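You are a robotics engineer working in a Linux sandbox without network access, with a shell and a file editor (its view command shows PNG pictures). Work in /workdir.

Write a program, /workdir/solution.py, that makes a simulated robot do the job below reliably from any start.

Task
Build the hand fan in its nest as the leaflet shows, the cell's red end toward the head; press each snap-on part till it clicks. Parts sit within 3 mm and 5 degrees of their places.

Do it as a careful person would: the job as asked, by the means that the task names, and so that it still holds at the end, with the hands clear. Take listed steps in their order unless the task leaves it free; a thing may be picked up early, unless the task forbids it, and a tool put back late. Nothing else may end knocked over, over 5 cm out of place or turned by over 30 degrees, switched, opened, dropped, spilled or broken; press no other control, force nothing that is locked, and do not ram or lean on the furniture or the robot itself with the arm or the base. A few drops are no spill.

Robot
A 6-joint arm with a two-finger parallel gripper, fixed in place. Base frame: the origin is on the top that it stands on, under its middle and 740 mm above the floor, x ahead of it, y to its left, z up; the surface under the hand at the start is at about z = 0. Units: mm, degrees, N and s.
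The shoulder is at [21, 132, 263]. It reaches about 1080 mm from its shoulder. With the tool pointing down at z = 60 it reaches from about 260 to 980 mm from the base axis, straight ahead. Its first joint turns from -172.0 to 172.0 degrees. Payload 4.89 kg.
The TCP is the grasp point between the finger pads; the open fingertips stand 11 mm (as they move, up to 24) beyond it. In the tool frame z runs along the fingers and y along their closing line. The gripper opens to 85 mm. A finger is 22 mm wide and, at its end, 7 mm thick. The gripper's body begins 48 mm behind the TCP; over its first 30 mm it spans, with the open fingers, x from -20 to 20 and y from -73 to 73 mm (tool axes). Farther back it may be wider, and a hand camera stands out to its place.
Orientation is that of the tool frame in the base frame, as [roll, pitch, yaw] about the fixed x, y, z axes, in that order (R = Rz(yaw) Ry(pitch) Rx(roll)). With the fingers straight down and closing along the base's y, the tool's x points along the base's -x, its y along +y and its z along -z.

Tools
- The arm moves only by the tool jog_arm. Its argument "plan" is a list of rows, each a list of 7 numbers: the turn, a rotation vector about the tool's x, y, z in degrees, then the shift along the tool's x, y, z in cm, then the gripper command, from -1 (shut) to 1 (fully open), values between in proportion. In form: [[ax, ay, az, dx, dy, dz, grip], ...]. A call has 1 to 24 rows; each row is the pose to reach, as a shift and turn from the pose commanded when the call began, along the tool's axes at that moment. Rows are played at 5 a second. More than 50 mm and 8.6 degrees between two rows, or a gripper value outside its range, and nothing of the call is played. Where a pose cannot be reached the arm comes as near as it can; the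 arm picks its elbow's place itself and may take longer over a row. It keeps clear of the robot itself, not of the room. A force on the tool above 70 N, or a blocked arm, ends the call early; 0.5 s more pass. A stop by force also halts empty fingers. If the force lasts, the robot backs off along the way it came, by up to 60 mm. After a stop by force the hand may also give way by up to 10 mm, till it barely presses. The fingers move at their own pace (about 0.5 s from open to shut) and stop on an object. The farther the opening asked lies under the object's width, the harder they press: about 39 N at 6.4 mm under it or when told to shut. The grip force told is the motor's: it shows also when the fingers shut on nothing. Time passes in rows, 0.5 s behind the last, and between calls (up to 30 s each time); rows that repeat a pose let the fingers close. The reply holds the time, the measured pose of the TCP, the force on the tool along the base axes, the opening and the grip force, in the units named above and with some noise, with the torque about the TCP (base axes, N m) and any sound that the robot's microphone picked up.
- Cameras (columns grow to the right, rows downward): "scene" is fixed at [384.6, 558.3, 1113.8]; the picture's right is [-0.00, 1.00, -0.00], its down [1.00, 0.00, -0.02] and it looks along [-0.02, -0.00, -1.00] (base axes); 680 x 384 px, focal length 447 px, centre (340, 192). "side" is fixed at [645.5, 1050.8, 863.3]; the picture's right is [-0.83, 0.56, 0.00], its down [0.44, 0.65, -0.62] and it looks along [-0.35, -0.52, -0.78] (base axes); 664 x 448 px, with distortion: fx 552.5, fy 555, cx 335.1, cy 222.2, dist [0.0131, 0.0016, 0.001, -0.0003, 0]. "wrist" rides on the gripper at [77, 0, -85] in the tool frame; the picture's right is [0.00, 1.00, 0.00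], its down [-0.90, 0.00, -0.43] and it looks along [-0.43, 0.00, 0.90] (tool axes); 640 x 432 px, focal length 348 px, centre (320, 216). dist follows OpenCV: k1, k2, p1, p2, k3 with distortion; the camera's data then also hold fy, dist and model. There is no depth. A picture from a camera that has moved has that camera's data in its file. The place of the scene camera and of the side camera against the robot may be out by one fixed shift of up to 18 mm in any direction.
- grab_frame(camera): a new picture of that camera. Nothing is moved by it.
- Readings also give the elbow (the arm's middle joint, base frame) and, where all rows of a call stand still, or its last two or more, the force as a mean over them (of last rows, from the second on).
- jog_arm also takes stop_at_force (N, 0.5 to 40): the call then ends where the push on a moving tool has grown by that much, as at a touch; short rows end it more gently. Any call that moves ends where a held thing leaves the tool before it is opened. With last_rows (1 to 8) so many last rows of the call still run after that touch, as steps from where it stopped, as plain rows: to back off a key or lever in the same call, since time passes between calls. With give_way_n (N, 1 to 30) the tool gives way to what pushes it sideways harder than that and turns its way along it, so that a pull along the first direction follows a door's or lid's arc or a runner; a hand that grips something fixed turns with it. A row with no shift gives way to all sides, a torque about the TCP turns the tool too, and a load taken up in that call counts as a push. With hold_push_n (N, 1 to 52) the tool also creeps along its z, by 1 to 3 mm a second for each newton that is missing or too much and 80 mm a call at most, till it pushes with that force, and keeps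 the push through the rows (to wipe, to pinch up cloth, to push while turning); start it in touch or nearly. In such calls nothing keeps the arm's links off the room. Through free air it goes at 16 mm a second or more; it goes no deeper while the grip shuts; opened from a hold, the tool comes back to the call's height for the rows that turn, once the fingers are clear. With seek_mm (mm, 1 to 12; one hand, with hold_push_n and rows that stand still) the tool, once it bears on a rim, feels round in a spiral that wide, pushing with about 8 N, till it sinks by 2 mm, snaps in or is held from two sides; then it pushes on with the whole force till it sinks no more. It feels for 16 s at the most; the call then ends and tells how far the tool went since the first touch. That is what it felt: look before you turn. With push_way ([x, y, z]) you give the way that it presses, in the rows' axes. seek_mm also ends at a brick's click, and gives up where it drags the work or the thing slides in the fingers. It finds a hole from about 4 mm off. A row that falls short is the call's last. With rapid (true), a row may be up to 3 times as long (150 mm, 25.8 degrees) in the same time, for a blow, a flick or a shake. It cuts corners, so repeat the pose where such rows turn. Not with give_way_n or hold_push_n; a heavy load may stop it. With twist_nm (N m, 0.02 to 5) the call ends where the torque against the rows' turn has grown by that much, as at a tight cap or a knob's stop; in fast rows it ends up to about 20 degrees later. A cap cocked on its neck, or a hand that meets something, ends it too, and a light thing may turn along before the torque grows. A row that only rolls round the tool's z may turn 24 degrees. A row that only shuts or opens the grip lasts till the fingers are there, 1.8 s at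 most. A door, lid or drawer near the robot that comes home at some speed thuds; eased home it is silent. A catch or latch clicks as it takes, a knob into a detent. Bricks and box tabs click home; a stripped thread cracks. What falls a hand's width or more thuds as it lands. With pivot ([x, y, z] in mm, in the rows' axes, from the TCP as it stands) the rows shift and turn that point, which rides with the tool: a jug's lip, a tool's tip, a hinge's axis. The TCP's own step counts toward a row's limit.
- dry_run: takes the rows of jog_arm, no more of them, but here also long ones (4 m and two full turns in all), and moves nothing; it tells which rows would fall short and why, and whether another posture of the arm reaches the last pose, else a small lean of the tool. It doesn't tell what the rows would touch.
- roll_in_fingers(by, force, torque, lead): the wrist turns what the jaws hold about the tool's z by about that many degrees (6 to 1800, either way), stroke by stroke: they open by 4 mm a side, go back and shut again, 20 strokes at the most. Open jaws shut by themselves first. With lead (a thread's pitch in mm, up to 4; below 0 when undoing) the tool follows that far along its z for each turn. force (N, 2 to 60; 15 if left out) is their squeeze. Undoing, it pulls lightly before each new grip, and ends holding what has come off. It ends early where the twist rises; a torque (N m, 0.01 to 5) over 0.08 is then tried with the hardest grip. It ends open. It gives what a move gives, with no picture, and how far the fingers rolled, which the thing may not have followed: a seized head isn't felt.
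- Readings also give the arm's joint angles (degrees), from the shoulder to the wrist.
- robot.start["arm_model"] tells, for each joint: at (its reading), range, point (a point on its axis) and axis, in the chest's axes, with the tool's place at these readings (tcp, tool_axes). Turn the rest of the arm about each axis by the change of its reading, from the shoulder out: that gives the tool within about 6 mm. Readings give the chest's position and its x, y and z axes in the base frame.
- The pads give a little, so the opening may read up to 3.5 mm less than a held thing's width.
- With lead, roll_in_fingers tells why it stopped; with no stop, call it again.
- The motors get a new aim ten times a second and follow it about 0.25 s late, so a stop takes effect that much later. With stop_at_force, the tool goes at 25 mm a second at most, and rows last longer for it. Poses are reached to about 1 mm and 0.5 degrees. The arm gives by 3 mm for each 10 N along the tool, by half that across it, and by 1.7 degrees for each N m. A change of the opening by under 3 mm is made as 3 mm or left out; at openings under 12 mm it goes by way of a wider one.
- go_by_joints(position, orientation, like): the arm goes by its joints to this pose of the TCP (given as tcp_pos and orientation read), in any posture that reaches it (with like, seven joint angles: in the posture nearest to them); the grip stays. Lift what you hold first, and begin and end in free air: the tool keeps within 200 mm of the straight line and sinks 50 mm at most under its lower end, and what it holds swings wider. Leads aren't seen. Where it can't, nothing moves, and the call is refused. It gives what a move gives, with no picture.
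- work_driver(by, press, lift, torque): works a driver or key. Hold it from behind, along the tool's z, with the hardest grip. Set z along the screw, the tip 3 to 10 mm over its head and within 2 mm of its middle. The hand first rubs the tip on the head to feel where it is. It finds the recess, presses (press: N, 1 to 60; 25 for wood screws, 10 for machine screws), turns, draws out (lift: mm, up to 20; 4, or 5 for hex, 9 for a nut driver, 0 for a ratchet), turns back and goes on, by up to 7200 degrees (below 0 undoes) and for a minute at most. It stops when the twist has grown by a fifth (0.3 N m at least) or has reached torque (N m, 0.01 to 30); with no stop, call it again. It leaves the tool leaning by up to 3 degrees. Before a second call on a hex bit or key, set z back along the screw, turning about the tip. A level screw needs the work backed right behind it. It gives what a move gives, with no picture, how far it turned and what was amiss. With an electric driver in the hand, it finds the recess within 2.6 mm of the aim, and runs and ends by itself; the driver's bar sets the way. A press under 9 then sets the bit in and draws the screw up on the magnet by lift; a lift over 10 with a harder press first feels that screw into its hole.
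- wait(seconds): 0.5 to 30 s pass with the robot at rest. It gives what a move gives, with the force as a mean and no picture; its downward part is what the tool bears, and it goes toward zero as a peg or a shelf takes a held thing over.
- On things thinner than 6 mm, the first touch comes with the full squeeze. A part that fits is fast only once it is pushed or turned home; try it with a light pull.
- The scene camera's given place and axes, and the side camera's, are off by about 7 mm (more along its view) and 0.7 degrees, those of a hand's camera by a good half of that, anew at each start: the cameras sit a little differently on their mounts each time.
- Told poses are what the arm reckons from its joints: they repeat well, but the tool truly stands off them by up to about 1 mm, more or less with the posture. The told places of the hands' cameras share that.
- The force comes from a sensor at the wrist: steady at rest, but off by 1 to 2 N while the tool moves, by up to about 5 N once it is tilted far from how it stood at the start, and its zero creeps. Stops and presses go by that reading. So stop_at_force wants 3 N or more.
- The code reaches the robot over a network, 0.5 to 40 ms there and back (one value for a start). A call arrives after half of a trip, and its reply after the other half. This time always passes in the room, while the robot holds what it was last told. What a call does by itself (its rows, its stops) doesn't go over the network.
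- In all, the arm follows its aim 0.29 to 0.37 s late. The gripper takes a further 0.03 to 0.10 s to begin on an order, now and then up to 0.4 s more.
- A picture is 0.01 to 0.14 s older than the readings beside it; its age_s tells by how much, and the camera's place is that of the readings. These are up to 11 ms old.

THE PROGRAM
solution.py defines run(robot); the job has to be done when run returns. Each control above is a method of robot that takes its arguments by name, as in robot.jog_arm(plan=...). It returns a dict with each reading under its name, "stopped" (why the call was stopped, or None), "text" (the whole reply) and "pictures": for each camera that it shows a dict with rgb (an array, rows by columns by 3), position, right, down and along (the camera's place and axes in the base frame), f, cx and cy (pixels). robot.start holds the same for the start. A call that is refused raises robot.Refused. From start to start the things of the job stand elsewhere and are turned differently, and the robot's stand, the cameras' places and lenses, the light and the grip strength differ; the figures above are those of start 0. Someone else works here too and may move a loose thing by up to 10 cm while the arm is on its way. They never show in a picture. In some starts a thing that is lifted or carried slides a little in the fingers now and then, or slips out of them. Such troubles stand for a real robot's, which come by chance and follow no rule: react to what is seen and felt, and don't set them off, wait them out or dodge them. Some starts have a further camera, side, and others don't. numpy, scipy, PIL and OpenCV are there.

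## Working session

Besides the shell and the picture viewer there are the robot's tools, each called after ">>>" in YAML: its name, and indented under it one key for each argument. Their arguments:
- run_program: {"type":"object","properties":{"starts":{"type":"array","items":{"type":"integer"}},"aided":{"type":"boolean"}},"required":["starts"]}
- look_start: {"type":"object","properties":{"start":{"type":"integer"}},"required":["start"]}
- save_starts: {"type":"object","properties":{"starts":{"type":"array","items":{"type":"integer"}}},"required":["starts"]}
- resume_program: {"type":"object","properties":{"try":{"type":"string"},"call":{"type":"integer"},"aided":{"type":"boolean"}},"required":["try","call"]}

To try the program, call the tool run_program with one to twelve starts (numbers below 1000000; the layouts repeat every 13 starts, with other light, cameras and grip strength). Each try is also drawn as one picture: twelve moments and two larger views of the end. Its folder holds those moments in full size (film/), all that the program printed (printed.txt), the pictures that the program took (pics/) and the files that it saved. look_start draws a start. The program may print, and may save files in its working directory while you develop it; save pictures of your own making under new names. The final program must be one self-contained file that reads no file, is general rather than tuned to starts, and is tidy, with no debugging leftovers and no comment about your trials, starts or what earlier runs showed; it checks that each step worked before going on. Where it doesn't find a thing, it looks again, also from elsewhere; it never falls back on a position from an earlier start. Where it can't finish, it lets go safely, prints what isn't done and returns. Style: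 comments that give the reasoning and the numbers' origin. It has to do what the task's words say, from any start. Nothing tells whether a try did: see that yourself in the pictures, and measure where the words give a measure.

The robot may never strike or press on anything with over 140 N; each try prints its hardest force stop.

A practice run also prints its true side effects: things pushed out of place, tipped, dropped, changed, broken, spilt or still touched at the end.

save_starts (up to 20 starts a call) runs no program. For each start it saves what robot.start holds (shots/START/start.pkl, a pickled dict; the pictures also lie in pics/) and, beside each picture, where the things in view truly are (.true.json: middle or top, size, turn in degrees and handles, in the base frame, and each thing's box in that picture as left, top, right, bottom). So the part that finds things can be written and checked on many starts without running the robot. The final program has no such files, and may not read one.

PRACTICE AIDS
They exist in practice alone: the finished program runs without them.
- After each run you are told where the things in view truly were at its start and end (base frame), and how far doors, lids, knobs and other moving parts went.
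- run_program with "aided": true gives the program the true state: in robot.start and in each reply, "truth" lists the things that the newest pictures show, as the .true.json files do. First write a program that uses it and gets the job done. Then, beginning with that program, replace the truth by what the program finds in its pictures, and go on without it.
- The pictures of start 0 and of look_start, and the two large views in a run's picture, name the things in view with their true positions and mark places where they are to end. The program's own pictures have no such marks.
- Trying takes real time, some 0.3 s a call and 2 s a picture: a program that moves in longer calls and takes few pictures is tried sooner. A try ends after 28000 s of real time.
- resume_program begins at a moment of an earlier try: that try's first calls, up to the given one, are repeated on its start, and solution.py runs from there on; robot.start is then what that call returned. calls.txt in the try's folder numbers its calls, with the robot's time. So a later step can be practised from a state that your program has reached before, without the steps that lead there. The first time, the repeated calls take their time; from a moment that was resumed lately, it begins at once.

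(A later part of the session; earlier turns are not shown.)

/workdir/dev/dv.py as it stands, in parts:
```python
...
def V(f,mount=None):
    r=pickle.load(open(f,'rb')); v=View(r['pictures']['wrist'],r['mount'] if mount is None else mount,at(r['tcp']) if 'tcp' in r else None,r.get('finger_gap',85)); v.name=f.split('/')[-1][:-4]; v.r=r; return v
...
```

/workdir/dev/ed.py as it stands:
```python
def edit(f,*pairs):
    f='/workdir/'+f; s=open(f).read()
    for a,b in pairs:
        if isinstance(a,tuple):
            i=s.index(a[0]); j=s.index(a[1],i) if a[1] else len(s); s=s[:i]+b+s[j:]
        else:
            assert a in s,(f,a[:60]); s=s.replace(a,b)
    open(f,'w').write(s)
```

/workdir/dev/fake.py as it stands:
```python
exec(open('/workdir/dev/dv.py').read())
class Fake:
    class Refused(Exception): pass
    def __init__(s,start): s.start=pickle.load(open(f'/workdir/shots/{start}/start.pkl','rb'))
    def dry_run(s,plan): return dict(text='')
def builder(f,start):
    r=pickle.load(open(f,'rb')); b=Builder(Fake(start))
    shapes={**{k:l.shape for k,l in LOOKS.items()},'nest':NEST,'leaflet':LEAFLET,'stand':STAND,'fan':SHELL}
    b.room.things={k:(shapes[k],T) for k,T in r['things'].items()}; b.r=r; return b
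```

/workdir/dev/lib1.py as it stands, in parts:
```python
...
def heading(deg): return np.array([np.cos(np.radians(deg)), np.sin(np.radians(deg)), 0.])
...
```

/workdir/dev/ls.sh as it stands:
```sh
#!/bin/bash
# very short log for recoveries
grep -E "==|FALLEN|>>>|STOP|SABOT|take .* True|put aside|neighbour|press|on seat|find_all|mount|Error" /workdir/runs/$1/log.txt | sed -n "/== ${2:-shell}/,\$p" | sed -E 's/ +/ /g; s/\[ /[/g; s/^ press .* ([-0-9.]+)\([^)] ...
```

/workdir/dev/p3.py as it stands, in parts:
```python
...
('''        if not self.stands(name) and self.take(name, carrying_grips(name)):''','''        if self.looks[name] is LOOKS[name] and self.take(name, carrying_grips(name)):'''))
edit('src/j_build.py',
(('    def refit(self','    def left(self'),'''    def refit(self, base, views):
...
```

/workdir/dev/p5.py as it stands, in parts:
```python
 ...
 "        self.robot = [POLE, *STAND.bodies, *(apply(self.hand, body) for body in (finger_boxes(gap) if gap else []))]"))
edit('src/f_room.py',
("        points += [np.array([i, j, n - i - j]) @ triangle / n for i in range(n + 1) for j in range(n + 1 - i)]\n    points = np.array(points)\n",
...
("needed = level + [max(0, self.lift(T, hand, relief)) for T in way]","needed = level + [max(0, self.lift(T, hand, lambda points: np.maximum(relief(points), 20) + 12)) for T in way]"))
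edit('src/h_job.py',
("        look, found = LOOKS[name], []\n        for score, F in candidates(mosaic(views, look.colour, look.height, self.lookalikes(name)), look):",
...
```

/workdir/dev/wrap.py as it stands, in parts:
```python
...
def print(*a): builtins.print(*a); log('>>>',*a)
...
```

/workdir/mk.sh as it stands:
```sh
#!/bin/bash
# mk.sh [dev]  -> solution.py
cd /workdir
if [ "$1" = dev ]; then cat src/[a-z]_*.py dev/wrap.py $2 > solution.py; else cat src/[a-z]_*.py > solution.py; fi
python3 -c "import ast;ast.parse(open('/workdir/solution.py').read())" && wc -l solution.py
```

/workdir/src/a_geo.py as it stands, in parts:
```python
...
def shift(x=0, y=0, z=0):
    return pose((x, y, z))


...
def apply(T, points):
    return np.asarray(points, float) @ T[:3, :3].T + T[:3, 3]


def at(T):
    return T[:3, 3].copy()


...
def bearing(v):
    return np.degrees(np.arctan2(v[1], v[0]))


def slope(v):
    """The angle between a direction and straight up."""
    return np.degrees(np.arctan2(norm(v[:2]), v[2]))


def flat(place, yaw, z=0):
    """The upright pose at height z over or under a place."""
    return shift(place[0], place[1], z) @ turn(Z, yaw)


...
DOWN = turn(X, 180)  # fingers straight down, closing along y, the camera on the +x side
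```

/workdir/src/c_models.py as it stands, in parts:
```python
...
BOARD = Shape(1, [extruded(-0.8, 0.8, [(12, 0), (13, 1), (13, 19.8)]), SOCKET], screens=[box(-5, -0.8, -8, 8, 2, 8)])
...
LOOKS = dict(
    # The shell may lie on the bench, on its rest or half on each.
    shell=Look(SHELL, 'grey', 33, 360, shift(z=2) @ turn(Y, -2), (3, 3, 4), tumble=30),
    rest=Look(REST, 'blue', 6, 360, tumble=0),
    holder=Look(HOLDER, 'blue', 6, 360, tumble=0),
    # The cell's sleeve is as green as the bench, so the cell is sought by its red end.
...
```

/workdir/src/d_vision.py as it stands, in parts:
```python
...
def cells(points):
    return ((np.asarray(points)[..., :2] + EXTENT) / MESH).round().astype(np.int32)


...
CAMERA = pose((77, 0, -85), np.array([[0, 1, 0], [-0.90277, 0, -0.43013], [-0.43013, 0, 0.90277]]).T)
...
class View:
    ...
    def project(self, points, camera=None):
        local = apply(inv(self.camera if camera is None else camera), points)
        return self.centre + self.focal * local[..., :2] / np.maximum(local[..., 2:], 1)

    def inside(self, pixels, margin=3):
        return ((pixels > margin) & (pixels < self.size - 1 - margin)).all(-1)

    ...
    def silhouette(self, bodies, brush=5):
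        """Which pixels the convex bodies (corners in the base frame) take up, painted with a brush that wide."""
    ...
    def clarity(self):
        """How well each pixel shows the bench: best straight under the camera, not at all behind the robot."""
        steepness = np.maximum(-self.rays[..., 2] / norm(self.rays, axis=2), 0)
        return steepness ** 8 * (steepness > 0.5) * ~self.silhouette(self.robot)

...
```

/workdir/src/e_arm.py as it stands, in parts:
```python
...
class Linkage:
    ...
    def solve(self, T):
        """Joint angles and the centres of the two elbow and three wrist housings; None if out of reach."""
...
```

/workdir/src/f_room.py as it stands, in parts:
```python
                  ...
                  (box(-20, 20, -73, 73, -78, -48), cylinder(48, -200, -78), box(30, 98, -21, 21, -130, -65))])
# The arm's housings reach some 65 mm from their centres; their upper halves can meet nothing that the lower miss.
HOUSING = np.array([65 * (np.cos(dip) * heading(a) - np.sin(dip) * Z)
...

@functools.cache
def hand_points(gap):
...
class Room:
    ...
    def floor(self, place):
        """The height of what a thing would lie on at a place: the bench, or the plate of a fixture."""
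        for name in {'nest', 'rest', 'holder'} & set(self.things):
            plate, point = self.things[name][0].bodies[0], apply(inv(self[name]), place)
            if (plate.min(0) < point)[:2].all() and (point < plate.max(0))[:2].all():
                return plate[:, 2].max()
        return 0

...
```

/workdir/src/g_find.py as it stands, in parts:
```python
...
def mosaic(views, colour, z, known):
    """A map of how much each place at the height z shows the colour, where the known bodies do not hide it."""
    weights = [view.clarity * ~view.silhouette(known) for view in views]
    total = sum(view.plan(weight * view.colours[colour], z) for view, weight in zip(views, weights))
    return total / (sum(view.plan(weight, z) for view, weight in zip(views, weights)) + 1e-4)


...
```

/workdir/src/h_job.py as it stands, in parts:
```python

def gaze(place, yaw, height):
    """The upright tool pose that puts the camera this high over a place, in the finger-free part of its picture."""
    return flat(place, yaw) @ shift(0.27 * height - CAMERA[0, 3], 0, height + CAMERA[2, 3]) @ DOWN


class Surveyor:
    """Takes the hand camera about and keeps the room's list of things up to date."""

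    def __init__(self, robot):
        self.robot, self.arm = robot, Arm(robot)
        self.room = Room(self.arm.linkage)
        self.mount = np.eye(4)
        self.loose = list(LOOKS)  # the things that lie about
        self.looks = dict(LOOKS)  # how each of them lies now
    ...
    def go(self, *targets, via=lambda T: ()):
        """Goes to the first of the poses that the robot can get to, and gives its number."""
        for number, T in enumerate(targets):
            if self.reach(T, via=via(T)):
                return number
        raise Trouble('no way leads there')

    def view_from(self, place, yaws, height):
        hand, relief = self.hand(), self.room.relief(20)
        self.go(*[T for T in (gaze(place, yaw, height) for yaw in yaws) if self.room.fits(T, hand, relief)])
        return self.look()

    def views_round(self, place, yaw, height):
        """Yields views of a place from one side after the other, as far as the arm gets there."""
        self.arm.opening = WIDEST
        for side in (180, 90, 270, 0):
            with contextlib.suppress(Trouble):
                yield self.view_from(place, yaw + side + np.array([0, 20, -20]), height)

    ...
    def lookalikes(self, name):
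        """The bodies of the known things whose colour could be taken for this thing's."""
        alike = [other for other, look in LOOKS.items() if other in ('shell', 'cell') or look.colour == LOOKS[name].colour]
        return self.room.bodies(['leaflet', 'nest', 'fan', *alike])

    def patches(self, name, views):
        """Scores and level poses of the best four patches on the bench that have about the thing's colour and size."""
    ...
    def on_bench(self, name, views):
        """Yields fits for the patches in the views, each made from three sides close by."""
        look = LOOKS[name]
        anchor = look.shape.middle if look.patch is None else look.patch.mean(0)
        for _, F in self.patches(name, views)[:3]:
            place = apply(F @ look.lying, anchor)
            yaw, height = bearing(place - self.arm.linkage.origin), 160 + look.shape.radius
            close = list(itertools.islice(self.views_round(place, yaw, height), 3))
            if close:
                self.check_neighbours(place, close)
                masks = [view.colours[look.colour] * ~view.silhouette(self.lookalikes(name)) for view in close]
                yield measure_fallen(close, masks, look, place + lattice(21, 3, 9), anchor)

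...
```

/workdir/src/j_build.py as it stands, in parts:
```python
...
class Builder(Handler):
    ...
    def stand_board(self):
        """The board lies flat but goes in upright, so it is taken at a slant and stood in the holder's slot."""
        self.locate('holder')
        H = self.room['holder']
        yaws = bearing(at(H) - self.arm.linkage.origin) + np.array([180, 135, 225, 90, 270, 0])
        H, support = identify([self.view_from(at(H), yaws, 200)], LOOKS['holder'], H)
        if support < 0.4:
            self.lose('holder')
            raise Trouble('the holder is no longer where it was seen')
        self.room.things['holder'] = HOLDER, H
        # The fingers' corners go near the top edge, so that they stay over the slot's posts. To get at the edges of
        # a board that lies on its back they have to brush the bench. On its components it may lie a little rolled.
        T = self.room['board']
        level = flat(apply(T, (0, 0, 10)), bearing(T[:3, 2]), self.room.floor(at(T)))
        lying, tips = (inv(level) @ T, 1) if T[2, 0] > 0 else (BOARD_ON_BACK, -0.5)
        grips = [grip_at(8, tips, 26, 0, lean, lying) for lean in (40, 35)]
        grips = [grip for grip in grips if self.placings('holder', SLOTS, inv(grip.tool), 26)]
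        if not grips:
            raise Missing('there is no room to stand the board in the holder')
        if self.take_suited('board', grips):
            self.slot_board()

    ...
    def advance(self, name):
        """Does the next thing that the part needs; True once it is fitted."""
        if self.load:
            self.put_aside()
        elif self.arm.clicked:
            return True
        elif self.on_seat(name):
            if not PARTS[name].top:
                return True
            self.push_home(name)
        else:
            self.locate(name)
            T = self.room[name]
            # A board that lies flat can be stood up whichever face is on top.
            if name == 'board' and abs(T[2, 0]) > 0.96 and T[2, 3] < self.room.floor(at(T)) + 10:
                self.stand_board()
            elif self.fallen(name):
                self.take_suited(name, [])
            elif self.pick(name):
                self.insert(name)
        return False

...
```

```bash
cd /workdir && cat dev/dv.py | head -60; cat > dev/t50.py <<'E'
exec(open('/workdir/dev/fake.py').read())
import glob
for f in ['168','175','160','176']:
    g=glob.glob(f'/workdir/runs/038_start20/{f}_*.pkl')[0]
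    b=builder(g,20); T=b.r['tcp']
    print(f,at(T),'lean',slope(-T[:3,2]),[k for k in b.r], b.r.get('joint angles'), b.r.get('elbow'))
    j,c=b.arm.linkage.solve(T); print(j); print(c)
E
python3 dev/t50.py
```

```text
import sys,glob,pickle,os
import numpy as np
np.set_printoptions(suppress=True,precision=2,linewidth=200)
_src=''.join(open(f).read() for f in sorted(glob.glob('/workdir/src/[a-z]_*.py')))
exec(_src)
M12=nudge(np.array([-0.07,-1.48,0.16,0,0.085,-0.37]))
def V(f,mount=None):
    r=pickle.load(open(f,'rb')); v=View(r['pictures']['wrist'],r['mount'] if mount is None else mount,at(r['tcp']) if 'tcp' in r else None,r.get('finger_gap',85)); v.name=f.split('/')[-1][:-4]; v.r=r; return v
def VS(pat,mount=None): return [V(f,mount) for f in sorted(glob.glob(pat))]
def draw(v,items,half=None,scale=2,gamma=1.0,label=''):
    O=[v.outline(s,T) for s,T in items]
    if half:
        u=np.vstack([o[1] for o in O]); c=np.round((u.max(0)+u.min(0))/2) if len(u) else np.array([320.,216]); o0=c-half
        im=cv2.getRectSubPix(v.rgb,(2*half,2*half),tuple(map(float,c-.5)))
    else: o0=np.zeros(2); im=v.rgb
    im=cv2.resize((255*(im/255)**gamma).astype(np.uint8),None,fx=scale,fy=scale,interpolation=cv2.INTER_CUBIC)
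    for P,u,n in O:
        if not len(u): continue
        off=v.nearest_edges(u,n,1.5)
        for a,d in zip(u,off):
            cv2.circle(im,tuple(np.round(((a-o0+.5)*scale-.5)*8).astype(int)),8,(255,0,255) if abs(d)<1 else (255,200,0),-1,cv2.LINE_AA,3)
    cv2.putText(im,getattr(v,'name','')+' '+label,(5,15),0,0.5,(255,255,0)); return im
def sheet(ims,out,cols):
    h=max(i.shape[0] for i in ims); w=max(i.shape[1] for i in ims)
    ims=[np.pad(i,((0,h-i.shape[0]),(0,w-i.shape[1]),(0,0))) for i in ims]
    while len(ims)%cols: ims.append(np.zeros_like(ims[0]))
    cv2.imwrite(out,np.vstack([np.hstack(ims[i:i+cols]) for i in range(0,len(ims),cols)])[:,:,::-1])
def overlay(views,shape,T,out='/workdir/dev/m1.png',half=None,scale=2,cols=4,gamma=1.0):
    sheet([draw(v,[(shape,T)],half,scale,gamma) for v in views],out,cols)
def cost(views,shape,T):
    c=[]
    for v in views:
        P,u,n=v.outline(shape,T)
        if len(P): d=np.nan_to_num(v.nearest_edges(u,n,2.5),nan=3); c.append(np.log(1+(d/0.5)**2))
    return np.concatenate(c).mean()
def tune(views,make,par,T,freedom,keys=None,steps=(0.8,0.4,0.2,0.1),mf=(0,)*6):
    par=dict(par)
    for st in steps:
        for it in range(2):
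            T,sup=refine(views,make(**par),T,freedom,(3,2),None,mf); best=cost(views,make(**par),T)
            for k in keys or par:
                for sg in (1,-1):
                    while True:
                        p={**par,k:round(par[k]+sg*st,3)}
                        try: c=cost(views,make(**p),T)
                        except Exception: break
                        if c<best-1e-4: best,par=c,p
                        else: break
    T,sup=refine(views,make(**par),T,freedom,(2,1.5),None,mf)
    print(par,'pose',six_of(T),'support %.2f cost %.3f'%(sup,best)); return par,T
def desc(T): return '%s yaw %.1f tilt %s'%(at(T),bearing(T[:3,0]),six_of(inv(flat(at(T),bearing(T[:3,0])))@T)[3:5])
def calib(vs,shape,T,fr=(5,5,0,0,0,5),rad=12,yaws=(0,)):
    seen=[]
    for v in vs:
        S=search(v,shape,[T@turn(Z,a) for a in yaws],rad,.5)[0]; S,s=refine([v],shape,S,fr); seen.append(S)
    T,s=refine(vs,shape,T,fr,(2,3,2,1.5),None,(4,4,3,.5,.5,.5),seen)
    m=inv(vs[0].told)@vs[0].camera; print('calib',desc(T),'support %.2f'%s,'mount',six_of(m)); return T,m
168 [328.  658.2  61.6] lean 60.20719630643771 ['stopped', 'text', 'taken', 'truth', 'pictures', 'finger_gap', 'mount', 'tcp', 'things', 'load', 'held', 'call'] None None
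[ 44.48  58.03 110.24 219.4   52.35 153.1 ]
[[220.67 351.16 487.84]
 [317.35 252.69 487.84]
 [374.23 308.54 104.03]
 [280.35 404.15 104.03]
 [325.13 448.12 181.89]]
175 [344.6 672.3  61.7] lean 60.07578037310846 ['stopped', 'text', 'taken', 'truth', 'pictures', 'finger_gap', 'mount', 'tcp', 'things', 'load', 'held', 'call'] None None
[44.14 68.73 44.94 63.19 51.63 23.71]
[[248.23 374.94 416.98]
 [344.33 275.9  416.98]
 [601.99 525.92 259.62]
 [508.68 622.09 259.62]
 [554.34 666.4  182.47]]
160 [314.1 659.8  64.5] lean 59.99999999999999 ['stopped', 'text', 'taken', 'truth', 'pictures', 'finger_gap', 'mount', 'tcp', 'things', 'load', 'held', 'call'] None None
[ 40.45  51.42  89.21 117.54  32.93  63.07]
[[223.4  320.68 527.81]
 [312.94 215.67 527.81]
 [502.15 376.99 224.77]
 [415.21 478.96 224.77]
 [485.22 538.64 185.55]]
176 [345.4 671.1  21.5] lean 61.4686568020486 ['stopped', 'text', 'taken', 'truth', 'pictures', 'finger_gap', 'mount', 'tcp', 'things', 'load', 'held', 'call'] None None
[43.04 70.11 49.47 69.5  48.11 27.12]
[[257.99 373.74 407.36]
 [352.19 272.89 407.36]
 [601.33 505.57 213.84]
 [509.87 603.5  213.84]
 [556.76 647.29 137.14]]
```

```bash
cd /workdir && cat > dev/t50.py <<'E'
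exec(open('/workdir/dev/fake.py').read())
import glob
g=glob.glob(f'/workdir/runs/038_start20/168_*.pkl')[0]
b=builder(g,20); T=b.r['tcp']
for k in b.room.things: print(k,at(b.room[k]))
print(b.arm.linkage.origin, b.robot.start['arm_model'])
print(b.r['truth'] if not isinstance(b.r['truth'],dict) else b.r['truth'].keys())
E
python3 dev/t50.py | cut -c1-900; ls runs/038_start20 | grep -v -E "pkl|jpg"; ls runs/038_start20/film | head -20
```

```text
stand [0. 0. 0.]
nest [ 69.42 549.73   0.  ]
leaflet [-39.57 478.64   0.  ]
rest [148.96 380.     0.05]
holder [223.51 766.89   0.18]
guard [ 65.54 689.68   0.36]
cap [279.15 595.62  -0.15]
tail [132.68 277.8   -0.06]
fan [ 69.42 549.81  12.2 ]
knob [328.24 673.36  10.34]
[ 60.1   0.1 262.8] {'at': [103.73, 1.77, 0.0, 108.04, 109.79, 90.0, 103.7], 'range': [[-170.0, 170.0], [-95.0, 112.0], [0.0, 0.0], [2.0, 164.0], [-66.0, 273.0], [-170.0, 170.0], [-175.0, 175.0]], 'point': [[60.0, 0.0, 0.0], [-74.1, -32.8, 0.0], [-74.1, -32.8, 0.0], [50.1, 11.1, 424.8], [-37.4, 369.3, 292.0], [-160.8, 339.2, 292.0], [-184.5, 436.3, 191.9]], 'axis': [[0.0, 0.0, 1.0], [-0.9714, -0.2373, 0.0], [0.0, 0.0, 0.0], [-0.9714, -0.2373, 0.0], [0.9714, 0.2373, 0.0], [0.2373, -0.9714, 0.0004], [0.0001, -0.0004, -1.0]], 'slides': [False, False, False, False, False, False, False], 'tcp': [-184.5, 436.3, 49.9], 'tool_axes': [[-1.0, -0.0005, -0.0001], [-0.0005, 1.0, -0.0004], [0.0001, -0.0004, -1.0]]}
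[{'name': 'rear shell', 'centre': [117.0, 550.0, 33.0], 'size': [89.0, 184.0, 42.0], 'yaw': 90.0, 'tilt': 0, 'foot_top_z': [12.0, 55.0]}, {'name': 'circuit board', 'centre': [126.0, 550.0, 35.0], 'size': [26.0, 6.0, 20.0], 'yaw': 90.0, 'tilt': 2, 'foot_top_z': [25.0, 45.0]}, {'name': 'fan motor', 'centre': [70.0, 550.0, 29.0], 'size': [24.0, 24.0, 24.0], 'yaw': -4.0, 'tilt': 0, 'foot_top_z': [17.0, 41.0]}, {'name': 'small rotor', 'centre': [69.0, 549.0, 41.0], 'size': [68.0, 66.0, 16.0], 'yaw': 148.0, 'tilt': 0, 'foot_top_z': [33.0, 50.0]}, {'name': 'battery cell', 'centre': [167.0, 550.0, 33.0], 'size': [18.0, 65.0, 18.0], 'yaw': 90.0, 'tilt': 51, 'foot_top_z': [20.0, 46.0]}, {'name': 'handle cover', 'centre': [161.0, 550.0, 45.0], 'size': [36.0, 88.0, 20.0], 'yaw': 90.0, 'tilt': 0, 'foot_top_z': [35.0, 55.0]}, {'name': 'speed knob', 'centre': [329.0, 673.0, 5.0], 'size': [16.0, 16.0, 1
calls.txt
film
film.png
log.txt
pics
printed.txt
solution.py
state_board.pk
state_cap.pk
state_cell.pk
state_cover.pk
state_guard.pk
state_knob.pk
state_motor.pk
state_rotor.pk
state_shell.pk
state_tail.pk
00_0s.png
01_58s.png
02_117s.png
03_209s.png
04_339s.png
05_525s.png
06_815s.png
07_1063s.png
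08_1313s.png
09_1535s.png
10_1894s.png
11_2234s.png
```

```bash
cd /workdir && dev/ls.sh 038_start20 | cut -c1-1800; dev/ls.sh 038_start21 | cut -c1-1800
```

```text
== shell call 49 t 69.8 | take shell True lean 2 w 36 g31.5 | SABOTAGE shell [-91.77 132.24 96.58] | FALLEN shell 021 [160.9 400.9 28.6] tilt 5 sup 0.91 true [159.0, 406.0, 24.0] 5 33s | take shell True lean 5 w 36 g31.5 | press 0.6 F6  | on seat shell
== motor call 137 t 236.4 | take motor True lean 0 w 24 g23.6 | #149 STOP None HEARD thud F [-0.3, -0.8, -0.4] g35.9 tcp [77.5, 500.7, 109.3] | SABOTAGE motor [-7.67 49.25 109.93] | FALLEN motor 041 [-21.8 456.8 12.9] tilt 129 sup 0.62 true [-24.0, 455.0, 12.0] 0 3s |>>> motor: the fingers did not get hold of the motor | FALLEN motor 050 [-22.5 449. 12.3] tilt 0 sup 0.84 true [-22.0, 449.0, 12.0] 0 3s | take motor True lean 0 w 24 g23.9 | press 0.1 F21 CLICK
== rotor call 249 t 387.3 | take rotor True lean 40 w 22 g22.0 | SABOTAGE rotor [-302.71 376.55 68.24] | FALLEN rotor 065 [328.6 163.8 8. ] tilt 0 sup 0.88 true [330.0, 164.0, 8.0] 0 8s | take rotor True lean 0 w 22 g21.7 |>>> rotor: stopped in row 7: the held thing left the tool | FALLEN rotor 073 [335. 181.6 8.8] tilt 0 sup 0.93 true [336.0, 182.0, 8.0] 0 8s |>>> rotor: the rotor is no longer where it was seen | FALLEN rotor 080 [409.3 202.5 8.6] tilt 0 sup 0.90 true [411.0, 203.0, 8.0] 0 8s | take rotor True lean 0 w 22 g21.7 | press 0.2 F33 CLICK
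== board call 393 t 619.0 | take board True lean 40 w 26 g26.0 | SABOTAGE board [-109.96 -191.76 65.05] | FALLEN board 096 [189. 740. 10.2] tilt 95 sup 0.97 true [189.0, 740.0, 9.0] 95 22s | take board True lean 20 w 26 g26.0 |>>> board: there is no room to set the board down | put aside [289.97 671.67 64.5 ] | take board True lean 40 w 26 g26.0 | press 0.3 F5  | take board True lean 3 w 26 g26.0 | press 1.8 F16  | on seat board
== cell call 532 t 815.4 | take cell True lean 0 w 18 g18.1 | SABOTAGE cell [-124.32 -202.71 73.19] | FALLEN cell 121 [238.9 790.3 15.9] tilt 0 sup 0.95 true [239.0, 790.0, 15.0] 56 3s | take cell True lean 10 w 18 g18.1 | put aside [340.43 731.09 69.3 ] | take cell True lean 0 w 18 g18.1 | press 6.5 F5  | on seat cell | press -1.1 F3 CLICK
== cover call 642 t 971.0 | take cover True lean 0 w 36 g35.9 | press 0.1 F25 CLICK
== knob call 689 t 1031.3 | take knob True lean 0 w 16 g15.6 | SABOTAGE knob [-157.31 -173.33 59.17] | FALLEN knob 149 [311.2 678. 5.8] tilt 172 sup 0.76 true [312.0, 677.0, 5.0] 180 2s | take knob True lean 62 w 16 g15.2 | put aside [311.17 661.09 63.8 ] | FALLEN knob 157 [300.9 668.9 8.8] tilt 96 sup 0.79 true [301.0, 669.0, 8.0] 84 2s | take knob True lean 60 w 16 g14.8 | put aside [321.29 676.27 64.5 ] | FALLEN knob 165 [328.3 673.6 5.7] tilt 177 sup 0.79 true [329.0, 673.0, 5.0] 180 2s |>>> knob: the fingers met something over the knob | #799 STOP stopped in row 1: the arm was blocked (forearm on something outside) | FALLEN knob 172 [328.4 673.5 6. ] tilt 177 sup 0.82 true [329.0, 673.0, 5.0] 180 2s | take knob True lean 62 w 16 g15.6 | put aside [345.76 672.51 63.2 ] | FALLEN knob 180 [357.6 671.1 8.9] tilt 92 sup 0.77 true [358.0, 671.0, 8.0] 90 2s | take knob True lean 49 w 16 g15.6 | put aside [368.62 669.65 63.6 ] | FALLEN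 knob 188 [359.2 670.7 5.9] tilt 178 sup 0.81 true [359.0, 671.0, 5.0] 180 2s | take knob True lean 61 w 16 g15.2 | put aside [368.45 661.86 63.1 ] | FALLEN knob 196 [361.5 669.4 8.9] tilt 96 sup 0.77 true [362.0, 670.0, 8.0] 84 2s | take knob True lean 61 w 16 g14.8 | put aside [382.19 677.32 64.2 ] | FALLEN knob 204 [388.3 671.9 5.8] tilt 177 sup 0.82 true [388.0, 672.0, 5.0] 180 2s | take knob True lean 61 w 16 g15.2 | put aside [405.55 671.87 63.2 ] | FALLEN knob 212 [416.3 671.2 9.5] tilt 79 sup 0.75 true [417.0, 671.0, 8.0] 84 2s | take knob True lean 53 w 16 g16.0 | put aside [408.35 672.03 63. ] | FALLEN knob 220 [416.2 671.6 5.4] tilt 5 sup 0.76 true [416.0, 671.0, 5.0] 0 3s | take knob True lean 0 w 16 g15.6 | press 4.2 F18  | press -0.3 F30 CLICK
== tail call 1092 t 1675.3 | take tail True lean 20 w 34 g34.4 | SABOTAGE tail [-172.13 240.13 62.42] | FALLEN tail 235 [201.2 308.9 11.7] tilt 72 sup 0.59 true [202.0, 310.0, 15.0] 72 34s | take tail True lean 49 w 33 g34.4 | put aside [317.85 299.96 61.6 ] | FALLEN tail 243 [326.7 307. 13.7] tilt 1 sup 0.57 true [327.0, 307.0, 12.0] 0 34s | take tail True lean 0 w 34 g34.4 | press 14.5(-1.5,0.5) g34.4 | press 13.4 F16  | press 0.2 F28 CLICK
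== guard call 1230 t 1906.2 | take guard True lean 0 w 24 g23.9 | SABOTAGE guard [-0.18 -129.93 96.79] | FALLEN guard 258 [66.3 688.9 7.8] tilt 1 sup 0.80 true [67.0, 689.0, 7.0] 0 5s | take guard True lean 0 w 24 g23.9 |>>> guard: stopped in row 8: the held thing left the tool | FALLEN guard 266 [69. 677.5 7.9] tilt 0 sup 0.82 true [69.0, 678.0, 7.0] 0 5s | take guard True lean 0 w 24 g23.6 | press -0.3 F35 CLICK
== cap call 1343 t 2067.8 | take cap True lean 0 w 32 g31.5 | SABOTAGE cap [-10.89 0.12 112.11] | FALLEN cap 282 [93.2 564.1 60.3] tilt 2 sup 0.63 true [94.0, 565.0, 60.0] 0 4s | take cap True lean 2 w 32 g31.9 | put aside [88.9 669.82 61.5 ] | FALLEN cap 291 [88.8 670.5 4.8] tilt 1 sup 0.82 true [89.0, 670.0, 5.0] 0 3s | take cap True lean 0 w 32 g31.9 | press 0.6 F17 CLICK |>>> The fan is built. |mount [-0.17 0.71 2.23 0.33 -0.12 -0.02] time 2234.3 cpu 290 pictures 300 calls 1461

== shell call 39 t 58.6 | take shell True lean 7 w 36 g32.4 | SABOTAGE shell [-86.19 100.85 98.05] | FALLEN shell 018 [234.9 -592.1 29. ] tilt 5 sup 0.80 true [233.0, -587.0, 24.0] 5 33s | take shell True lean 5 w 36 g32.1 | press 0.9 F8  | on seat shell
== motor call 125 t 206.6 | take motor True lean 10 w 24 g23.5 | SABOTAGE motor [-45.48 333.21 77.21] | FALLEN motor 037 [258. -893.4 11.8] tilt 1 sup 0.89 true [258.0, -893.0, 12.0] 0 3s |>>> motor: the motor is no longer where it was seen | find_all missing [] | FALLEN motor 050 [164.8 -915.3 11.6] tilt 1 sup 0.89 true [165.0, -915.0, 12.0] 0 1s | take motor True lean 10 w 24 g23.5 | put aside [400.51 -687.15 63.6 ] | take motor True lean 0 w 24 g23.5 | press 0.2 F21 CLICK
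== rotor call 259 t 422.5 | take rotor True lean 0 w 22 g21.9 | SABOTAGE rotor [-7.44 28.6 113.78] | FALLEN rotor 066 [172.1 -512.4 30. ] tilt 63 sup 0.58 true [173.0, -515.0, 31.0] 63 10s | take rotor True lean 61 w 22 g21.6 | put aside [427.69 -594.17 72.1 ] | FALLEN rotor 075 [430.1 -599.8 8.5] tilt 0 sup 0.89 true [430.0, -599.0, 8.0] 0 8s | take rotor True lean 0 w 22 g21.9 | press -0.1 F35 CLICK
== board call 383 t 599.8 | take board True lean 40 w 26 g25.9 | press 0.7 F7  | take board True lean 3 w 26 g25.9 | SABOTAGE board [-117.54 -149.55 69.4 ] | FALLEN board 094 [284.4 -279.7 9.8] tilt 94 sup 0.97 true [285.0, -280.0, 9.0] 94 21s |>>> board: the fingers did not get hold of the board | FALLEN board 101 [283.4 -280. 9.8] tilt 94 sup 0.96 true [284.0, -280.0, 9.0] 95 22s |>>> board: the fingers did not get hold of the board | FALLEN board 108 [286.4 -284.9 10.2] tilt 95 sup 0.94 true [286.0, -285.0, 9.0] 95 21s | take board True lean 35 w 26 g25.9 | press 1.0 F6  | take board True lean 2 w 26 g25.9 | press 0.3 F16  | on seat board
== cell call 592 t 933.6 | take cell True lean 0 w 18 g17.6 | SABOTAGE cell [-90.43 -0.47 111.07] | FALLEN cell 132 [230.4 -361.7 10.6] tilt 0 sup 0.88 true [230.0, -362.0, 9.0] 25 4s | take cell True lean 0 w 18 g18.4 | press 6.2 F4  | on seat cell | press -0.2  CLICK
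== cover call 692 t 1068.5 | take cover True lean 0 w 36 g35.9 | SABOTAGE cover [-92.7 -29.85 91.63] | FALLEN cover 153 [239. -361.2 65.6] tilt 55 sup 0.32 true [251.0, -303.0, 9.0] 161 44s | FALLEN cover 160 [250.2 -305.7 2.3] tilt 164 sup 0.74 true [251.0, -303.0, 9.0] 161 39s |>>> cover: the hand cannot get at the cover | FALLEN cover 164 [250.7 -304.2 12.3] tilt 162 sup 0.73 true [251.0, -303.0, 9.0] 161 38s | take cover True lean 53 w 36 g35.9 | put aside [467.3 -339.63 72.2 ] | FALLEN cover 172 [428.1 -332.5 11.9] tilt 172 sup 0.65 true [428.0, -332.0, 8.0] 174 39s | take cover True lean 60 w 36 g36.5 | put aside [434.34 -360.62 97.1 ] | FALLEN cover 180 [412.8 -347.8 12.3] tilt 0 sup 0.98 true [413.0, -348.0, 10.0] 0 39s | take cover True lean 0 w 36 g35.9 | press -0.3 F28 CLICK
== knob call 884 t 1487.0 |>>> knob: the knob is no longer where it was seen | FALLEN knob 194 [208.2 -238.2 4.4] tilt 14 sup 0.89 true [207.0, -239.0, 5.0] 0 2s | take knob True lean 32 w 16 g15.9 | SABOTAGE knob [-202.92 -219.44 59.47] | FALLEN knob 198 [269.7 -429.2 45.4] tilt 67 sup 0.14 true [245.0, -184.0, 5.0] 180 3s | find_all missing [] | FALLEN knob 211 [246.4 -184.2 5.5] tilt 167 sup 0.85 true [245.0, -184.0, 5.0] 180 2s | take knob True lean 62 w 16 g15.7 | put aside [416.27 -178.18 64.6 ] | find_all missing [] | FALLEN knob 223 [424.8 -177.6 8.7] tilt 80 sup 0.68 true [425.0, -178.0, 8.0] 84 2s | take knob True lean 62 w 16 g15.9 | put aside [419.8 -177.93 64.67] | find_all missing [] | FALLEN knob 236 [424. -178.5 5.4] tilt 3 sup 0.85 true [424.0, -179.0, 5.0] 0 3s | take knob True lean 0 w 16 g15.9 | press -0.1 F26 CLICK
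== tail call 1113 t 1832.3 | take tail True lean 0 w 34 g34.3 | SABOTAGE tail [-151.19 163.28 67.17] | FALLEN tail 251 [188.2 -709.8 12.3] tilt 126 sup 0.60 true [188.0, -710.0, 6.0] 128 34s | take tail True lean 50 w 33 g34.3 | put aside [201.96 -736.6 59.8 ] | FALLEN tail 259 [191. -749.5 13.3] tilt 1 sup 0.63 true [191.0, -750.0, 12.0] 0 33s | take tail True lean 0 w 34 g34.3 | press 15.5(-2.3,1.1) g34.3 | press 13.8 F15  | press 0.4 F33 CLICK
== guard call 1266 t 2075.4 | take guard True lean 0 w 24 g23.5 | SABOTAGE guard [-51.51 -151.96 60.3 ] | FALLEN guard 271 [277.5 -464.2 18.5] tilt 92 sup 0.15 true [254.0, -276.0, 10.0] 5 6s | find_all missing [] | FALLEN guard 284 [254.9 -275.8 10.5] tilt 6 sup 0.73 true [254.0, -276.0, 10.0] 5 5s | take guard True lean 10 w 24 g24.0 | put aside [432.59 -179.93 67.5 ] | FALLEN guard 290 [428.6 -179.8 7.8] tilt 1 sup 0.71 true [429.0, -180.0, 6.0] 0 5s | take guard True lean 0 w 24 g23.5 | press 0.2 F28 CLICK
== cap call 1406 t 2289.6 | take cap True lean 0 w 32 g31.6 | SABOTAGE cap [-1.56 -101.59 99.58] | FALLEN cap 305 [169.3 -318.4 4.3] tilt 1 sup 0.84 true [169.0, -318.0, 5.0] 0 3s | take cap True lean 0 w 32 g31.6 | press 0.1 F19 CLICK |>>> The fan is built. |mount [-5.66 1.55 6.27 -0.03 -0.33 0.11] time 2401.9 cpu 539 pictures 314 calls 1486
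```

```bash
cd /workdir && ls runs/038_start21 | grep -E "^(20[2-5]|21[6-9]|27[5-8]|04[0-4])_.*pkl"; cat > dev/t51.py <<'E'
exec(open('/workdir/dev/fake.py').read())
R='/workdir/runs/038_start21/'
for name,ids,true in (('knob',(202,203,204),(245,-184,5)),('knob',(216,217,218),(425,-178,8)),('guard',(275,276,277),(254,-276,10))):
    fs=[glob.glob(R+'%03d_*.pkl'%i)[0] for i in ids]; vs=[V(f) for f in fs]; b=builder(fs[-1],21)
    look=LOOKS[name]; m=mosaic(vs,look.colour,look.height,b.lookalikes(name))
    c=cells(np.array(true)); print(name,[v.name for v in vs],[(round(s,2),at(F)) for s,F in b.patches(name,vs)])
    print((m[c[1]-6:c[1]+7,c[0]-6:c[0]+7]*9.9).astype(int))
    for v in vs:
        u=v.project(np.array(true,float)).astype(int); print(u, v.inside(u) and (v.rgb[u[1],u[0]],v.clarity[u[1],u[0]],v.silhouette(b.lookalikes(name))[u[1],u[0]]))
E
python3 dev/t51.py
```

```text
040_take_motor.pkl
041_overviews_motor.pkl
042_overviews_motor.pkl
043_overviews_motor.pkl
044_overviews_motor.pkl
202_overviews_knob.pkl
203_overviews_knob.pkl
204_overviews_knob.pkl
205_overviews_knob.pkl
216_overviews_knob.pkl
217_overviews_knob.pkl
218_overviews_knob.pkl
219_overviews_knob.pkl
275_overviews_guard.pkl
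276_overviews_guard.pkl
277_overviews_guard.pkl
278_overviews_guard.pkl
knob ['202_overviews_knob', '203_overviews_knob', '204_overviews_knob'] [(np.float32(0.86), array([ 246., -186.,    0.]))]
[[0 0 0 0 0 5 6 3 0 0 0 0 0]
 [0 0 0 1 9 9 9 9 9 0 0 0 0]
 [0 0 0 8 9 9 9 9 9 9 0 0 0]
 [0 0 2 9 9 9 9 9 9 9 4 0 0]
 [0 0 2 9 9 9 9 9 9 9 8 0 0]
 [0 0 2 9 9 9 9 9 9 9 9 2 0]
 [0 0 2 9 9 9 9 9 9 9 9 8 0]
 [0 0 3 9 9 9 9 9 9 9 9 9 0]
 [0 0 0 0 0 9 9 9 9 9 9 9 2]
 [0 0 0 0 0 0 0 9 9 9 9 9 1]
 [0 0 0 0 0 0 0 0 0 0 9 9 0]
 [0 0 0 0 0 0 0 0 0 0 0 0 0]
 [0 0 0 0 0 0 0 0 0 0 0 0 0]]
[632 153] (array([126., 192., 250.], dtype=float32), np.float64(0.07555999280605824), np.False_)
[ 778 -216] False
[ -477 -4355] False
knob ['216_overviews_knob', '217_overviews_knob', '218_overviews_knob'] []
[[0 0 0 0 0 0 0 0 0 0 0 0 0]
 [0 0 0 0 0 0 0 0 0 0 0 0 0]
 [0 0 0 0 0 0 0 0 0 0 0 0 0]
 [0 0 0 0 0 0 0 0 0 0 0 0 0]
 [0 0 0 0 0 0 0 0 0 0 0 0 0]
 [0 0 0 0 0 0 0 0 0 0 0 0 0]
 [0 0 0 0 0 0 0 0 0 0 0 0 0]
 [0 0 0 0 0 0 0 0 0 0 0 0 0]
 [0 0 0 0 0 0 0 0 0 0 0 0 0]
 [0 0 0 0 0 0 0 0 0 0 0 0 0]
 [0 0 0 0 0 0 0 0 0 0 0 0 0]
 [0 0 0 0 0 0 0 0 0 0 0 0 0]
 [0 0 0 0 0 0 0 0 0 0 0 0 0]]
[475 308] (array([44., 47., 45.], dtype=float32), np.float64(0.0), np.False_)
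[  817 -2369] False
[ 535 -477] False
guard ['275_overviews_guard', '276_overviews_guard', '277_overviews_guard'] [(np.float32(0.96), array([ 254., -274.,    0.]))]
[[9 9 9 9 9 9 9 9 9 9 9 9 9]
 [9 9 9 9 9 9 9 9 9 9 9 9 9]
 [9 9 9 9 9 9 9 9 9 9 9 9 9]
 [9 9 9 9 9 9 9 9 9 9 9 9 9]
 [9 9 9 9 9 9 9 9 9 9 9 9 9]
 [9 9 9 9 9 9 9 9 9 9 9 9 9]
 [9 9 9 9 9 9 9 9 9 9 9 9 9]
 [9 9 9 9 9 9 9 9 9 9 9 9 9]
 [9 9 9 9 9 9 9 9 9 9 9 9 9]
 [9 9 9 9 9 9 9 9 9 9 9 9 9]
 [9 9 9 9 9 9 9 9 9 9 9 9 9]
 [9 9 9 9 9 9 9 9 9 9 9 9 9]
 [9 9 9 9 9 9 9 9 9 9 9 9 9]]
[389 256] (array([254., 253., 254.], dtype=float32), np.float64(0.2289513584947001), np.False_)
[375 406] (array([255., 252., 245.], dtype=float32), np.float64(0.012678206487991592), np.False_)
[  -93 -2059] False
```

```bash
cd /workdir && cat > /tmp/e.py <<'E'
exec(open('/workdir/dev/ed.py').read())
edit('src/f_room.py',
 (("# The arm's housings reach","@functools.cache"),
"""# The arm's housings reach 65 mm from their centres, and the forearm's end some 80 mm down, so 100 mm are kept free
# under them. Their upper halves can meet nothing that the lower ones miss.
HOUSING = np.array([65 * np.cos(dip) * heading(a) - 100 * np.sin(dip) * Z
                    for a in range(0, 360, 30) for dip in (0, 0.5, 1, 1.5)])


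"""))
edit('src/h_job.py',
 (("def gaze(","class Surveyor"),
'''def gaze(place, yaw, height, slant=0.27):
    """The upright tool pose that puts the camera this high over a place, and slant times as far to one side.

    At a slant of 0.27 the place is in the finger-free part of the picture, at 0.7 between the open fingers.
    """
    return flat(place, yaw) @ shift(slant * height - CAMERA[0, 3], 0, height + CAMERA[2, 3]) @ DOWN


'''),
 ("def view_from(self, place, yaws, height):","def view_from(self, place, yaws, height, slant=0.27):"),
 ("self.go(*[T for T in (gaze(place, yaw, height) for yaw in yaws) if","self.go(*[T for T in (gaze(place, yaw, height, slant) for yaw in yaws) if"),
 ("def views_round(self, place, yaw, height):","def views_round(self, place, yaw, height, slant=0.27):"),
 ("np.array([0, 20, -20]), height)","np.array([0, 20, -20]), height, slant)"),
 ('''each made from three sides close by."""''','''each made from all sides close by."""'''),
 (("            yaw, height = bearing(place - self.arm.linkage.origin), 160","            if close:"),
"""            yaw, height = bearing(place - self.arm.linkage.origin), 150 + look.shape.radius
            # Only a slanting view shows the end faces of a small part that lies on its side.
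            close = list(self.views_round(place, yaw, height, 0.7 if look.shape.radius < 30 else 0.27))
"""))
edit('src/j_build.py',
 ("""        level = flat(apply(T, (0, 0, 10)), bearing(T[:3, 2]), self.room.floor(at(T)))
""","""        middle = apply(T, BOARD.middle)
        level = flat(apply(T, (0, 0, 10)), bearing(T[:3, 2]), self.room.floor(middle))
"""),
 ("T[2, 3] < self.room.floor(at(T)) + 10:","T[2, 3] < self.room.floor(apply(T, BOARD.middle)) + 10:"))
E
python3 /tmp/e.py && grep -n "floor(" src/*.py; cat dev/plan.py | head -40
```

```text
src/f_room.py:48:    def floor(self, place):
src/h_job.py:146:                found.append((score, shift(z=self.room.floor(at(F)) * (look.tumble > 90)) @ F))
src/h_job.py:237:        level = flat(at(F), bearing(F[:3, 0]), self.room.floor(at(F)) * (look.tumble > 0))
src/j_build.py:96:        level = flat(apply(T, (0, 0, 10)), bearing(T[:3, 2]), self.room.floor(middle))
src/j_build.py:204:            if name == 'board' and abs(T[2, 0]) > 0.96 and T[2, 3] < self.room.floor(apply(T, BOARD.middle)) + 10:
# offline feasibility of grips over the layouts
from t21 import *
from tr import truths
import types
for s in range(13):
    t={}
    for k in (s,s+13,s+26):
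        for n,x in truths(k).items(): t.setdefault(n,x)
    st=pickle.load(open(f'../shots/{s}/start.pkl','rb'))
    b=Builder(types.SimpleNamespace(start=st)); R=b.room
    N=nest_candidates(View(st['pictures']['scene']))[0]; R.things['nest']=NEST,N
    for n,look in LOOKS.items():
        x=t.get(TN.get(n,n))
        if x: R.things[n]=look.shape,shift(z=6.2*(n=='cell'))@truthT(n,x)@look.lying
    C=R['cell']; R.things['holder']=HOLDER,flat(at(C),bearing(C[:3,0])-90)@shift(-22.7)
    R.things['leaflet']=LEAFLET,N@shift(95,0)
    out=[]
    for n in PARTS:
        if n not in R.things: out.append(n+'?'); continue
        base='nest' if n=='shell' else 'fan'
        if n=='board':
            seats=SLOTS
            g=[x for x in [grip_at(8,1,26,0,l,LOOKS[n].lying) for l in (40,35)] if b.placings('holder',seats,inv(x.tool),26)]
            out.append('slot%s'%[len(b.placings('holder',seats,inv(x.tool),26)) for x in g])
        else: g=[x for x in upright_grips(n) if b.placings(base,b.seats(n,inv(x.tool)),inv(x.tool),x.width)]
        r=b.roomy(g,R[n],b.reliefs(n))
        if not r:
            c=b.roomy(carrying_grips(n),R[n],b.reliefs(n))
            out.append(f"{n}:carry {len(c)} "+(str([round(np.degrees(np.arccos(min(1,-(R[n]@x.tool)[2,2])))) for x in c[:3]]) if c else 'NONE'))
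        elif LOOKS[n].period==360 and r[0] is not g[0]: out.append(f'{n}:alt{[x is r[0] for x in g].index(True)}')
        elif LOOKS[n].period==360 and n not in('shell','board') and len(g)<2: out.append(f'{n}:oneseat')
        del R.things[n]
        if n=='shell': R.things['fan']=SHELL,N@shift(z=12.2)
    print(s,'; '.join(out),flush=True)
```

```bash
cd /workdir && sed -i 's/^SEED=0;/SEED=1;/; s/^WHERE=.*/WHERE=lambda rng,n: int(rng.integers(max(2,n-14),n-2))/' dev/sab.py && tail -3 dev/sab.py && ./mk.sh dev dev/sab.py
```

```text
SEED=1; VICTIMS=set(PARTS)
PROB=lambda j: 0.4 if j.load=='board' and not (j.looks['board'] is STANDING_BOARD) else 0.8
WHERE=lambda rng,n: int(rng.integers(max(2,n-14),n-2))
1909 solution.py
```

>>> run_program:
  starts: [25,27,28]
  aided: true

```text
start 25: the program ran to its end; ended at 7670 s after 4463 calls; force stops 0; side effects: none; picture: runs/039_start25/film.png
truly, at the start (base frame, mm): rear shell middle [378.0, -368.0, 18.0], turned -74.0 degrees; circuit board middle [753.0, -229.0, 3.0], turned 160.0 degrees; fan motor middle [405.0, 45.0, 12.0], turned 123.0 degrees; small rotor middle [254.0, 110.0, 8.0], turned 128.0 degrees; battery cell middle [657.0, -353.0, 15.0], turned -32.0 degrees; handle cover middle [573.0, -470.0, 10.0], turned -18.0 degrees; speed knob middle [878.0, -424.0, 5.0], turned -33.0 degrees; tail loop middle [207.0, -65.0, 12.0], turned -151.0 degrees; front guard middle [787.0, -517.0, 6.0], turned -164.0 degrees; hub cap middle [497.0, -528.0, 5.0], turned -147.0 degrees; hand fan leaflet middle [796.0, -23.0, 133.0], turned -47.0 degrees; shell rest middle [446.0, -91.0, 8.0], turned -45.0 degrees; cell holder middle [638.0, -341.0, 7.0], turned -32.0 degrees
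truly, at the end (base frame, mm): rear shell middle [588.0, -189.0, 33.0], turned -45.0 degrees; circuit board middle [582.0, -195.0, 35.0], turned -45.0 degrees; fan motor middle [548.0, -86.0, -17.0], turned 76.0 degrees; small rotor middle [254.0, 110.0, 8.0], turned 128.0 degrees; battery cell middle [553.0, -224.0, 34.0], turned -45.0 degrees; handle cover middle [558.0, -220.0, 45.0], turned -45.0 degrees; speed knob middle [572.0, -206.0, 54.0], turned -155.0 degrees; tail loop middle [518.0, -259.0, 35.0], turned -45.0 degrees; front guard middle [695.0, -227.0, 13.0], turned 57.0 degrees; hub cap middle [656.0, -202.0, 28.0], turned 46.0 degrees; cell holder middle [638.0, -341.0, 7.0], turned -32.0 degrees; hand fan leaflet middle [800.0, -24.0, 133.0], turned -47.0 degrees; shell rest middle [446.0, -91.0, 8.0], turned -45.0 degrees
shell: dropped by the saboteur
motor: dropped by the saboteur
motor: the motor is no longer where it was seen
motor: the motor is no longer where it was seen
motor: the motor is no longer where it was seen
motor: the motor is no longer where it was seen
motor: the motor is no longer where it was seen
motor: the motor is no longer where it was seen
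motor: the motor is no longer where it was seen
motor: the motor is not in the middle of the fingers
motor: the motor is no longer where it was seen
motor: the motor is no longer where it was seen
motor: the fingers did not get hold of the motor
motor: the motor is no longer where it was seen
motor: the motor is not in the middle of the fingers
motor: the motor is no longer where it was seen
motor: the motor is no longer where it was seen
GAVE UP motor too many rounds
GAVE UP rotor the rotor is nowhere to be seen
board: dropped by the saboteur
board: the fingers met something over the board
cell: dropped by the saboteur
cover: dropped by the saboteur
knob: dropped by the saboteur
tail: dropped by the saboteur
guard: dropped by the saboteur
GAVE UP guard too many rounds
cap: dropped by the saboteur
cap: the cap is not in the middle of the fingers
cap: the cap is not in the middle of the fingers
cap: the fingers did not get hold of the cap
cap: the hand cannot get at the cap
cap: the fingers met something over the cap
cap: the fingers met something over the cap
cap: the fingers did not get hold of the cap
cap: the cap is no longer where it was seen
cap: the cap is not in the middle of the fingers
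cap: the fingers did not get hold of the cap
cap: the fingers met something over the cap
cap: the fingers met something over the cap
cap: the fingers met something over the cap
cap: the hand cannot get at the cap
cap: the fingers met something over the cap
GAVE UP cap too many rounds
The fan is built.

start 27: the program ran to its end; ended at 1129 s after 447 calls; force stops 0; side effects: none; picture: runs/039_start27/film.png
truly, at the start (base frame, mm): rear shell middle [405.0, -42.0, 23.0], turned -69.0 degrees; circuit board middle [777.0, -448.0, 3.0], turned 113.0 degrees; fan motor middle [352.0, 98.0, 12.0], turned -170.0 degrees; small rotor middle [198.0, 54.0, 8.0], turned 135.0 degrees; battery cell middle [653.0, -418.0, 15.0], turned -57.0 degrees; handle cover middle [681.0, -296.0, 10.0], turned -121.0 degrees; speed knob middle [839.0, -423.0, 5.0], turned -144.0 degrees; tail loop middle [380.0, -298.0, 12.0], turned -138.0 degrees; front guard middle [425.0, -411.0, 6.0], turned 59.0 degrees; hub cap middle [747.0, -210.0, 5.0], turned -102.0 degrees
truly, at the end (base frame, mm): rear shell middle [475.0, -67.0, 27.0], turned 149.0 degrees; circuit board middle [777.0, -448.0, 3.0], turned 113.0 degrees; fan motor middle [352.0, 98.0, 12.0], turned -170.0 degrees; small rotor middle [198.0, 54.0, 8.0], turned 135.0 degrees; battery cell middle [653.0, -418.0, 15.0], turned -57.0 degrees; handle cover middle [681.0, -296.0, 10.0], turned -121.0 degrees; speed knob middle [839.0, -423.0, 5.0], turned -144.0 degrees; tail loop middle [380.0, -298.0, 12.0], turned -138.0 degrees; front guard middle [425.0, -411.0, 6.0], turned 59.0 degrees; hub cap middle [747.0, -210.0, 5.0], turned -102.0 degrees; shell rest middle [404.0, -108.0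, 8.0], turned -15.0 degrees; hand fan leaflet middle [787.0, 7.0, 133.0], turned -46.0 degrees; cell holder middle [641.0, -399.0, 7.0], turned -57.0 degrees
shell: dropped by the saboteur
shell: the shell is no longer where it was seen
shell: the shell is no longer where it was seen
shell: the shell is no longer where it was seen
GAVE UP shell the shell is nowhere to be seen
Stopped: the shell is nowhere to be seen. Not fitted: shell, motor, rotor, board, cell, cover, knob, tail, guard, cap.

start 28: the program ran to its end; ended at 4101 s after 2243 calls; force stops 0; side effects: none; picture: runs/039_start28/film.png
truly, at the start (base frame, mm): rear shell middle [318.0, 385.0, 23.0], turned -162.0 degrees; circuit board middle [348.0, 723.0, 3.0], turned -71.0 degrees; fan motor middle [475.0, 202.0, 12.0], turned 19.0 degrees; small rotor middle [243.0, 206.0, 8.0], turned 116.0 degrees; battery cell middle [280.0, 683.0, 15.0], turned 90.0 degrees; handle cover middle [176.0, 667.0, 10.0], turned -77.0 degrees; speed knob middle [93.0, 616.0, 5.0], turned -37.0 degrees; tail loop middle [125.0, 187.0, 12.0], turned -83.0 degrees; front guard middle [40.0, 772.0, 7.0], turned -161.0 degrees; hub cap middle [186.0, 802.0, 5.0], turned 7.0 degrees; cell holder middle [280.0, 660.0, 7.0], turned 90.0 degrees; shell rest middle [199.0, 330.0, 8.0], turned 90.0 degrees
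truly, at the end (base frame, mm): rear shell middle [167.0, 500.0, 33.0], turned 90.0 degrees; circuit board middle [120.0, 709.0, 3.0], turned 21.0 degrees; fan motor middle [120.0, 500.0, 29.0], turned 157.0 degrees; small rotor middle [121.0, 500.0, 41.0], turned -68.0 degrees; battery cell middle [217.0, 500.0, 34.0], turned 90.0 degrees; handle cover middle [211.0, 500.0, 45.0], turned 90.0 degrees; speed knob middle [191.0, 500.0, 54.0], turned -138.0 degrees; tail loop middle [277.0, 477.0, 24.0], turned -82.0 degrees; front guard middle [90.0, 595.0, 13.0], turned 162.0 degrees; hub cap middle [138.0, 623.0, 5.0], turned -146.0 degrees; cell holder middle [280.0, 660.0, 7.0], turned 90.0 degrees; hand fan leaflet middle [-62.0, 453.0, 133.0], turned 84.0 degrees; shell rest middle [199.0, 330.0, 8.0], turned 90.0 degrees
shell: dropped by the saboteur
motor: stopped in row 13: the held thing left the tool; the commanded pose is now the measured one
motor: stopped in row 15: the held thing left the tool; the commanded pose is now the measured one
rotor: dropped by the saboteur
board: the board lies the other way round
board: dropped by the saboteur
board: the fingers did not get hold of the board
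board: the fingers did not get hold of the board
board: the board is no longer where it was seen
board: the fingers did not get hold of the board
board: the fingers did not get hold of the board
board: the fingers did not get hold of the board
board: the fingers did not get hold of the board
board: the fingers did not get hold of the board
board: the fingers did not get hold of the board
board: the fingers did not get hold of the board
board: the fingers did not get hold of the board
board: the fingers did not get hold of the board
board: the fingers did not get hold of the board
GAVE UP board too many rounds
cell: dropped by the saboteur
cell: the fingers met something over the cell
cell: the fingers did not get hold of the cell
cover: dropped by the saboteur
cover: the cover has slid in the fingers
knob: dropped by the saboteur
tail: dropped by the saboteur
GAVE UP tail there is no room to fit the tail
guard: dropped by the saboteur
GAVE UP guard too many rounds
cap: dropped by the saboteur
cap: the fingers met something over the cap
cap: the fingers met something over the cap
cap: the cap has slid in the fingers
GAVE UP cap too many rounds
The fan is built.
```

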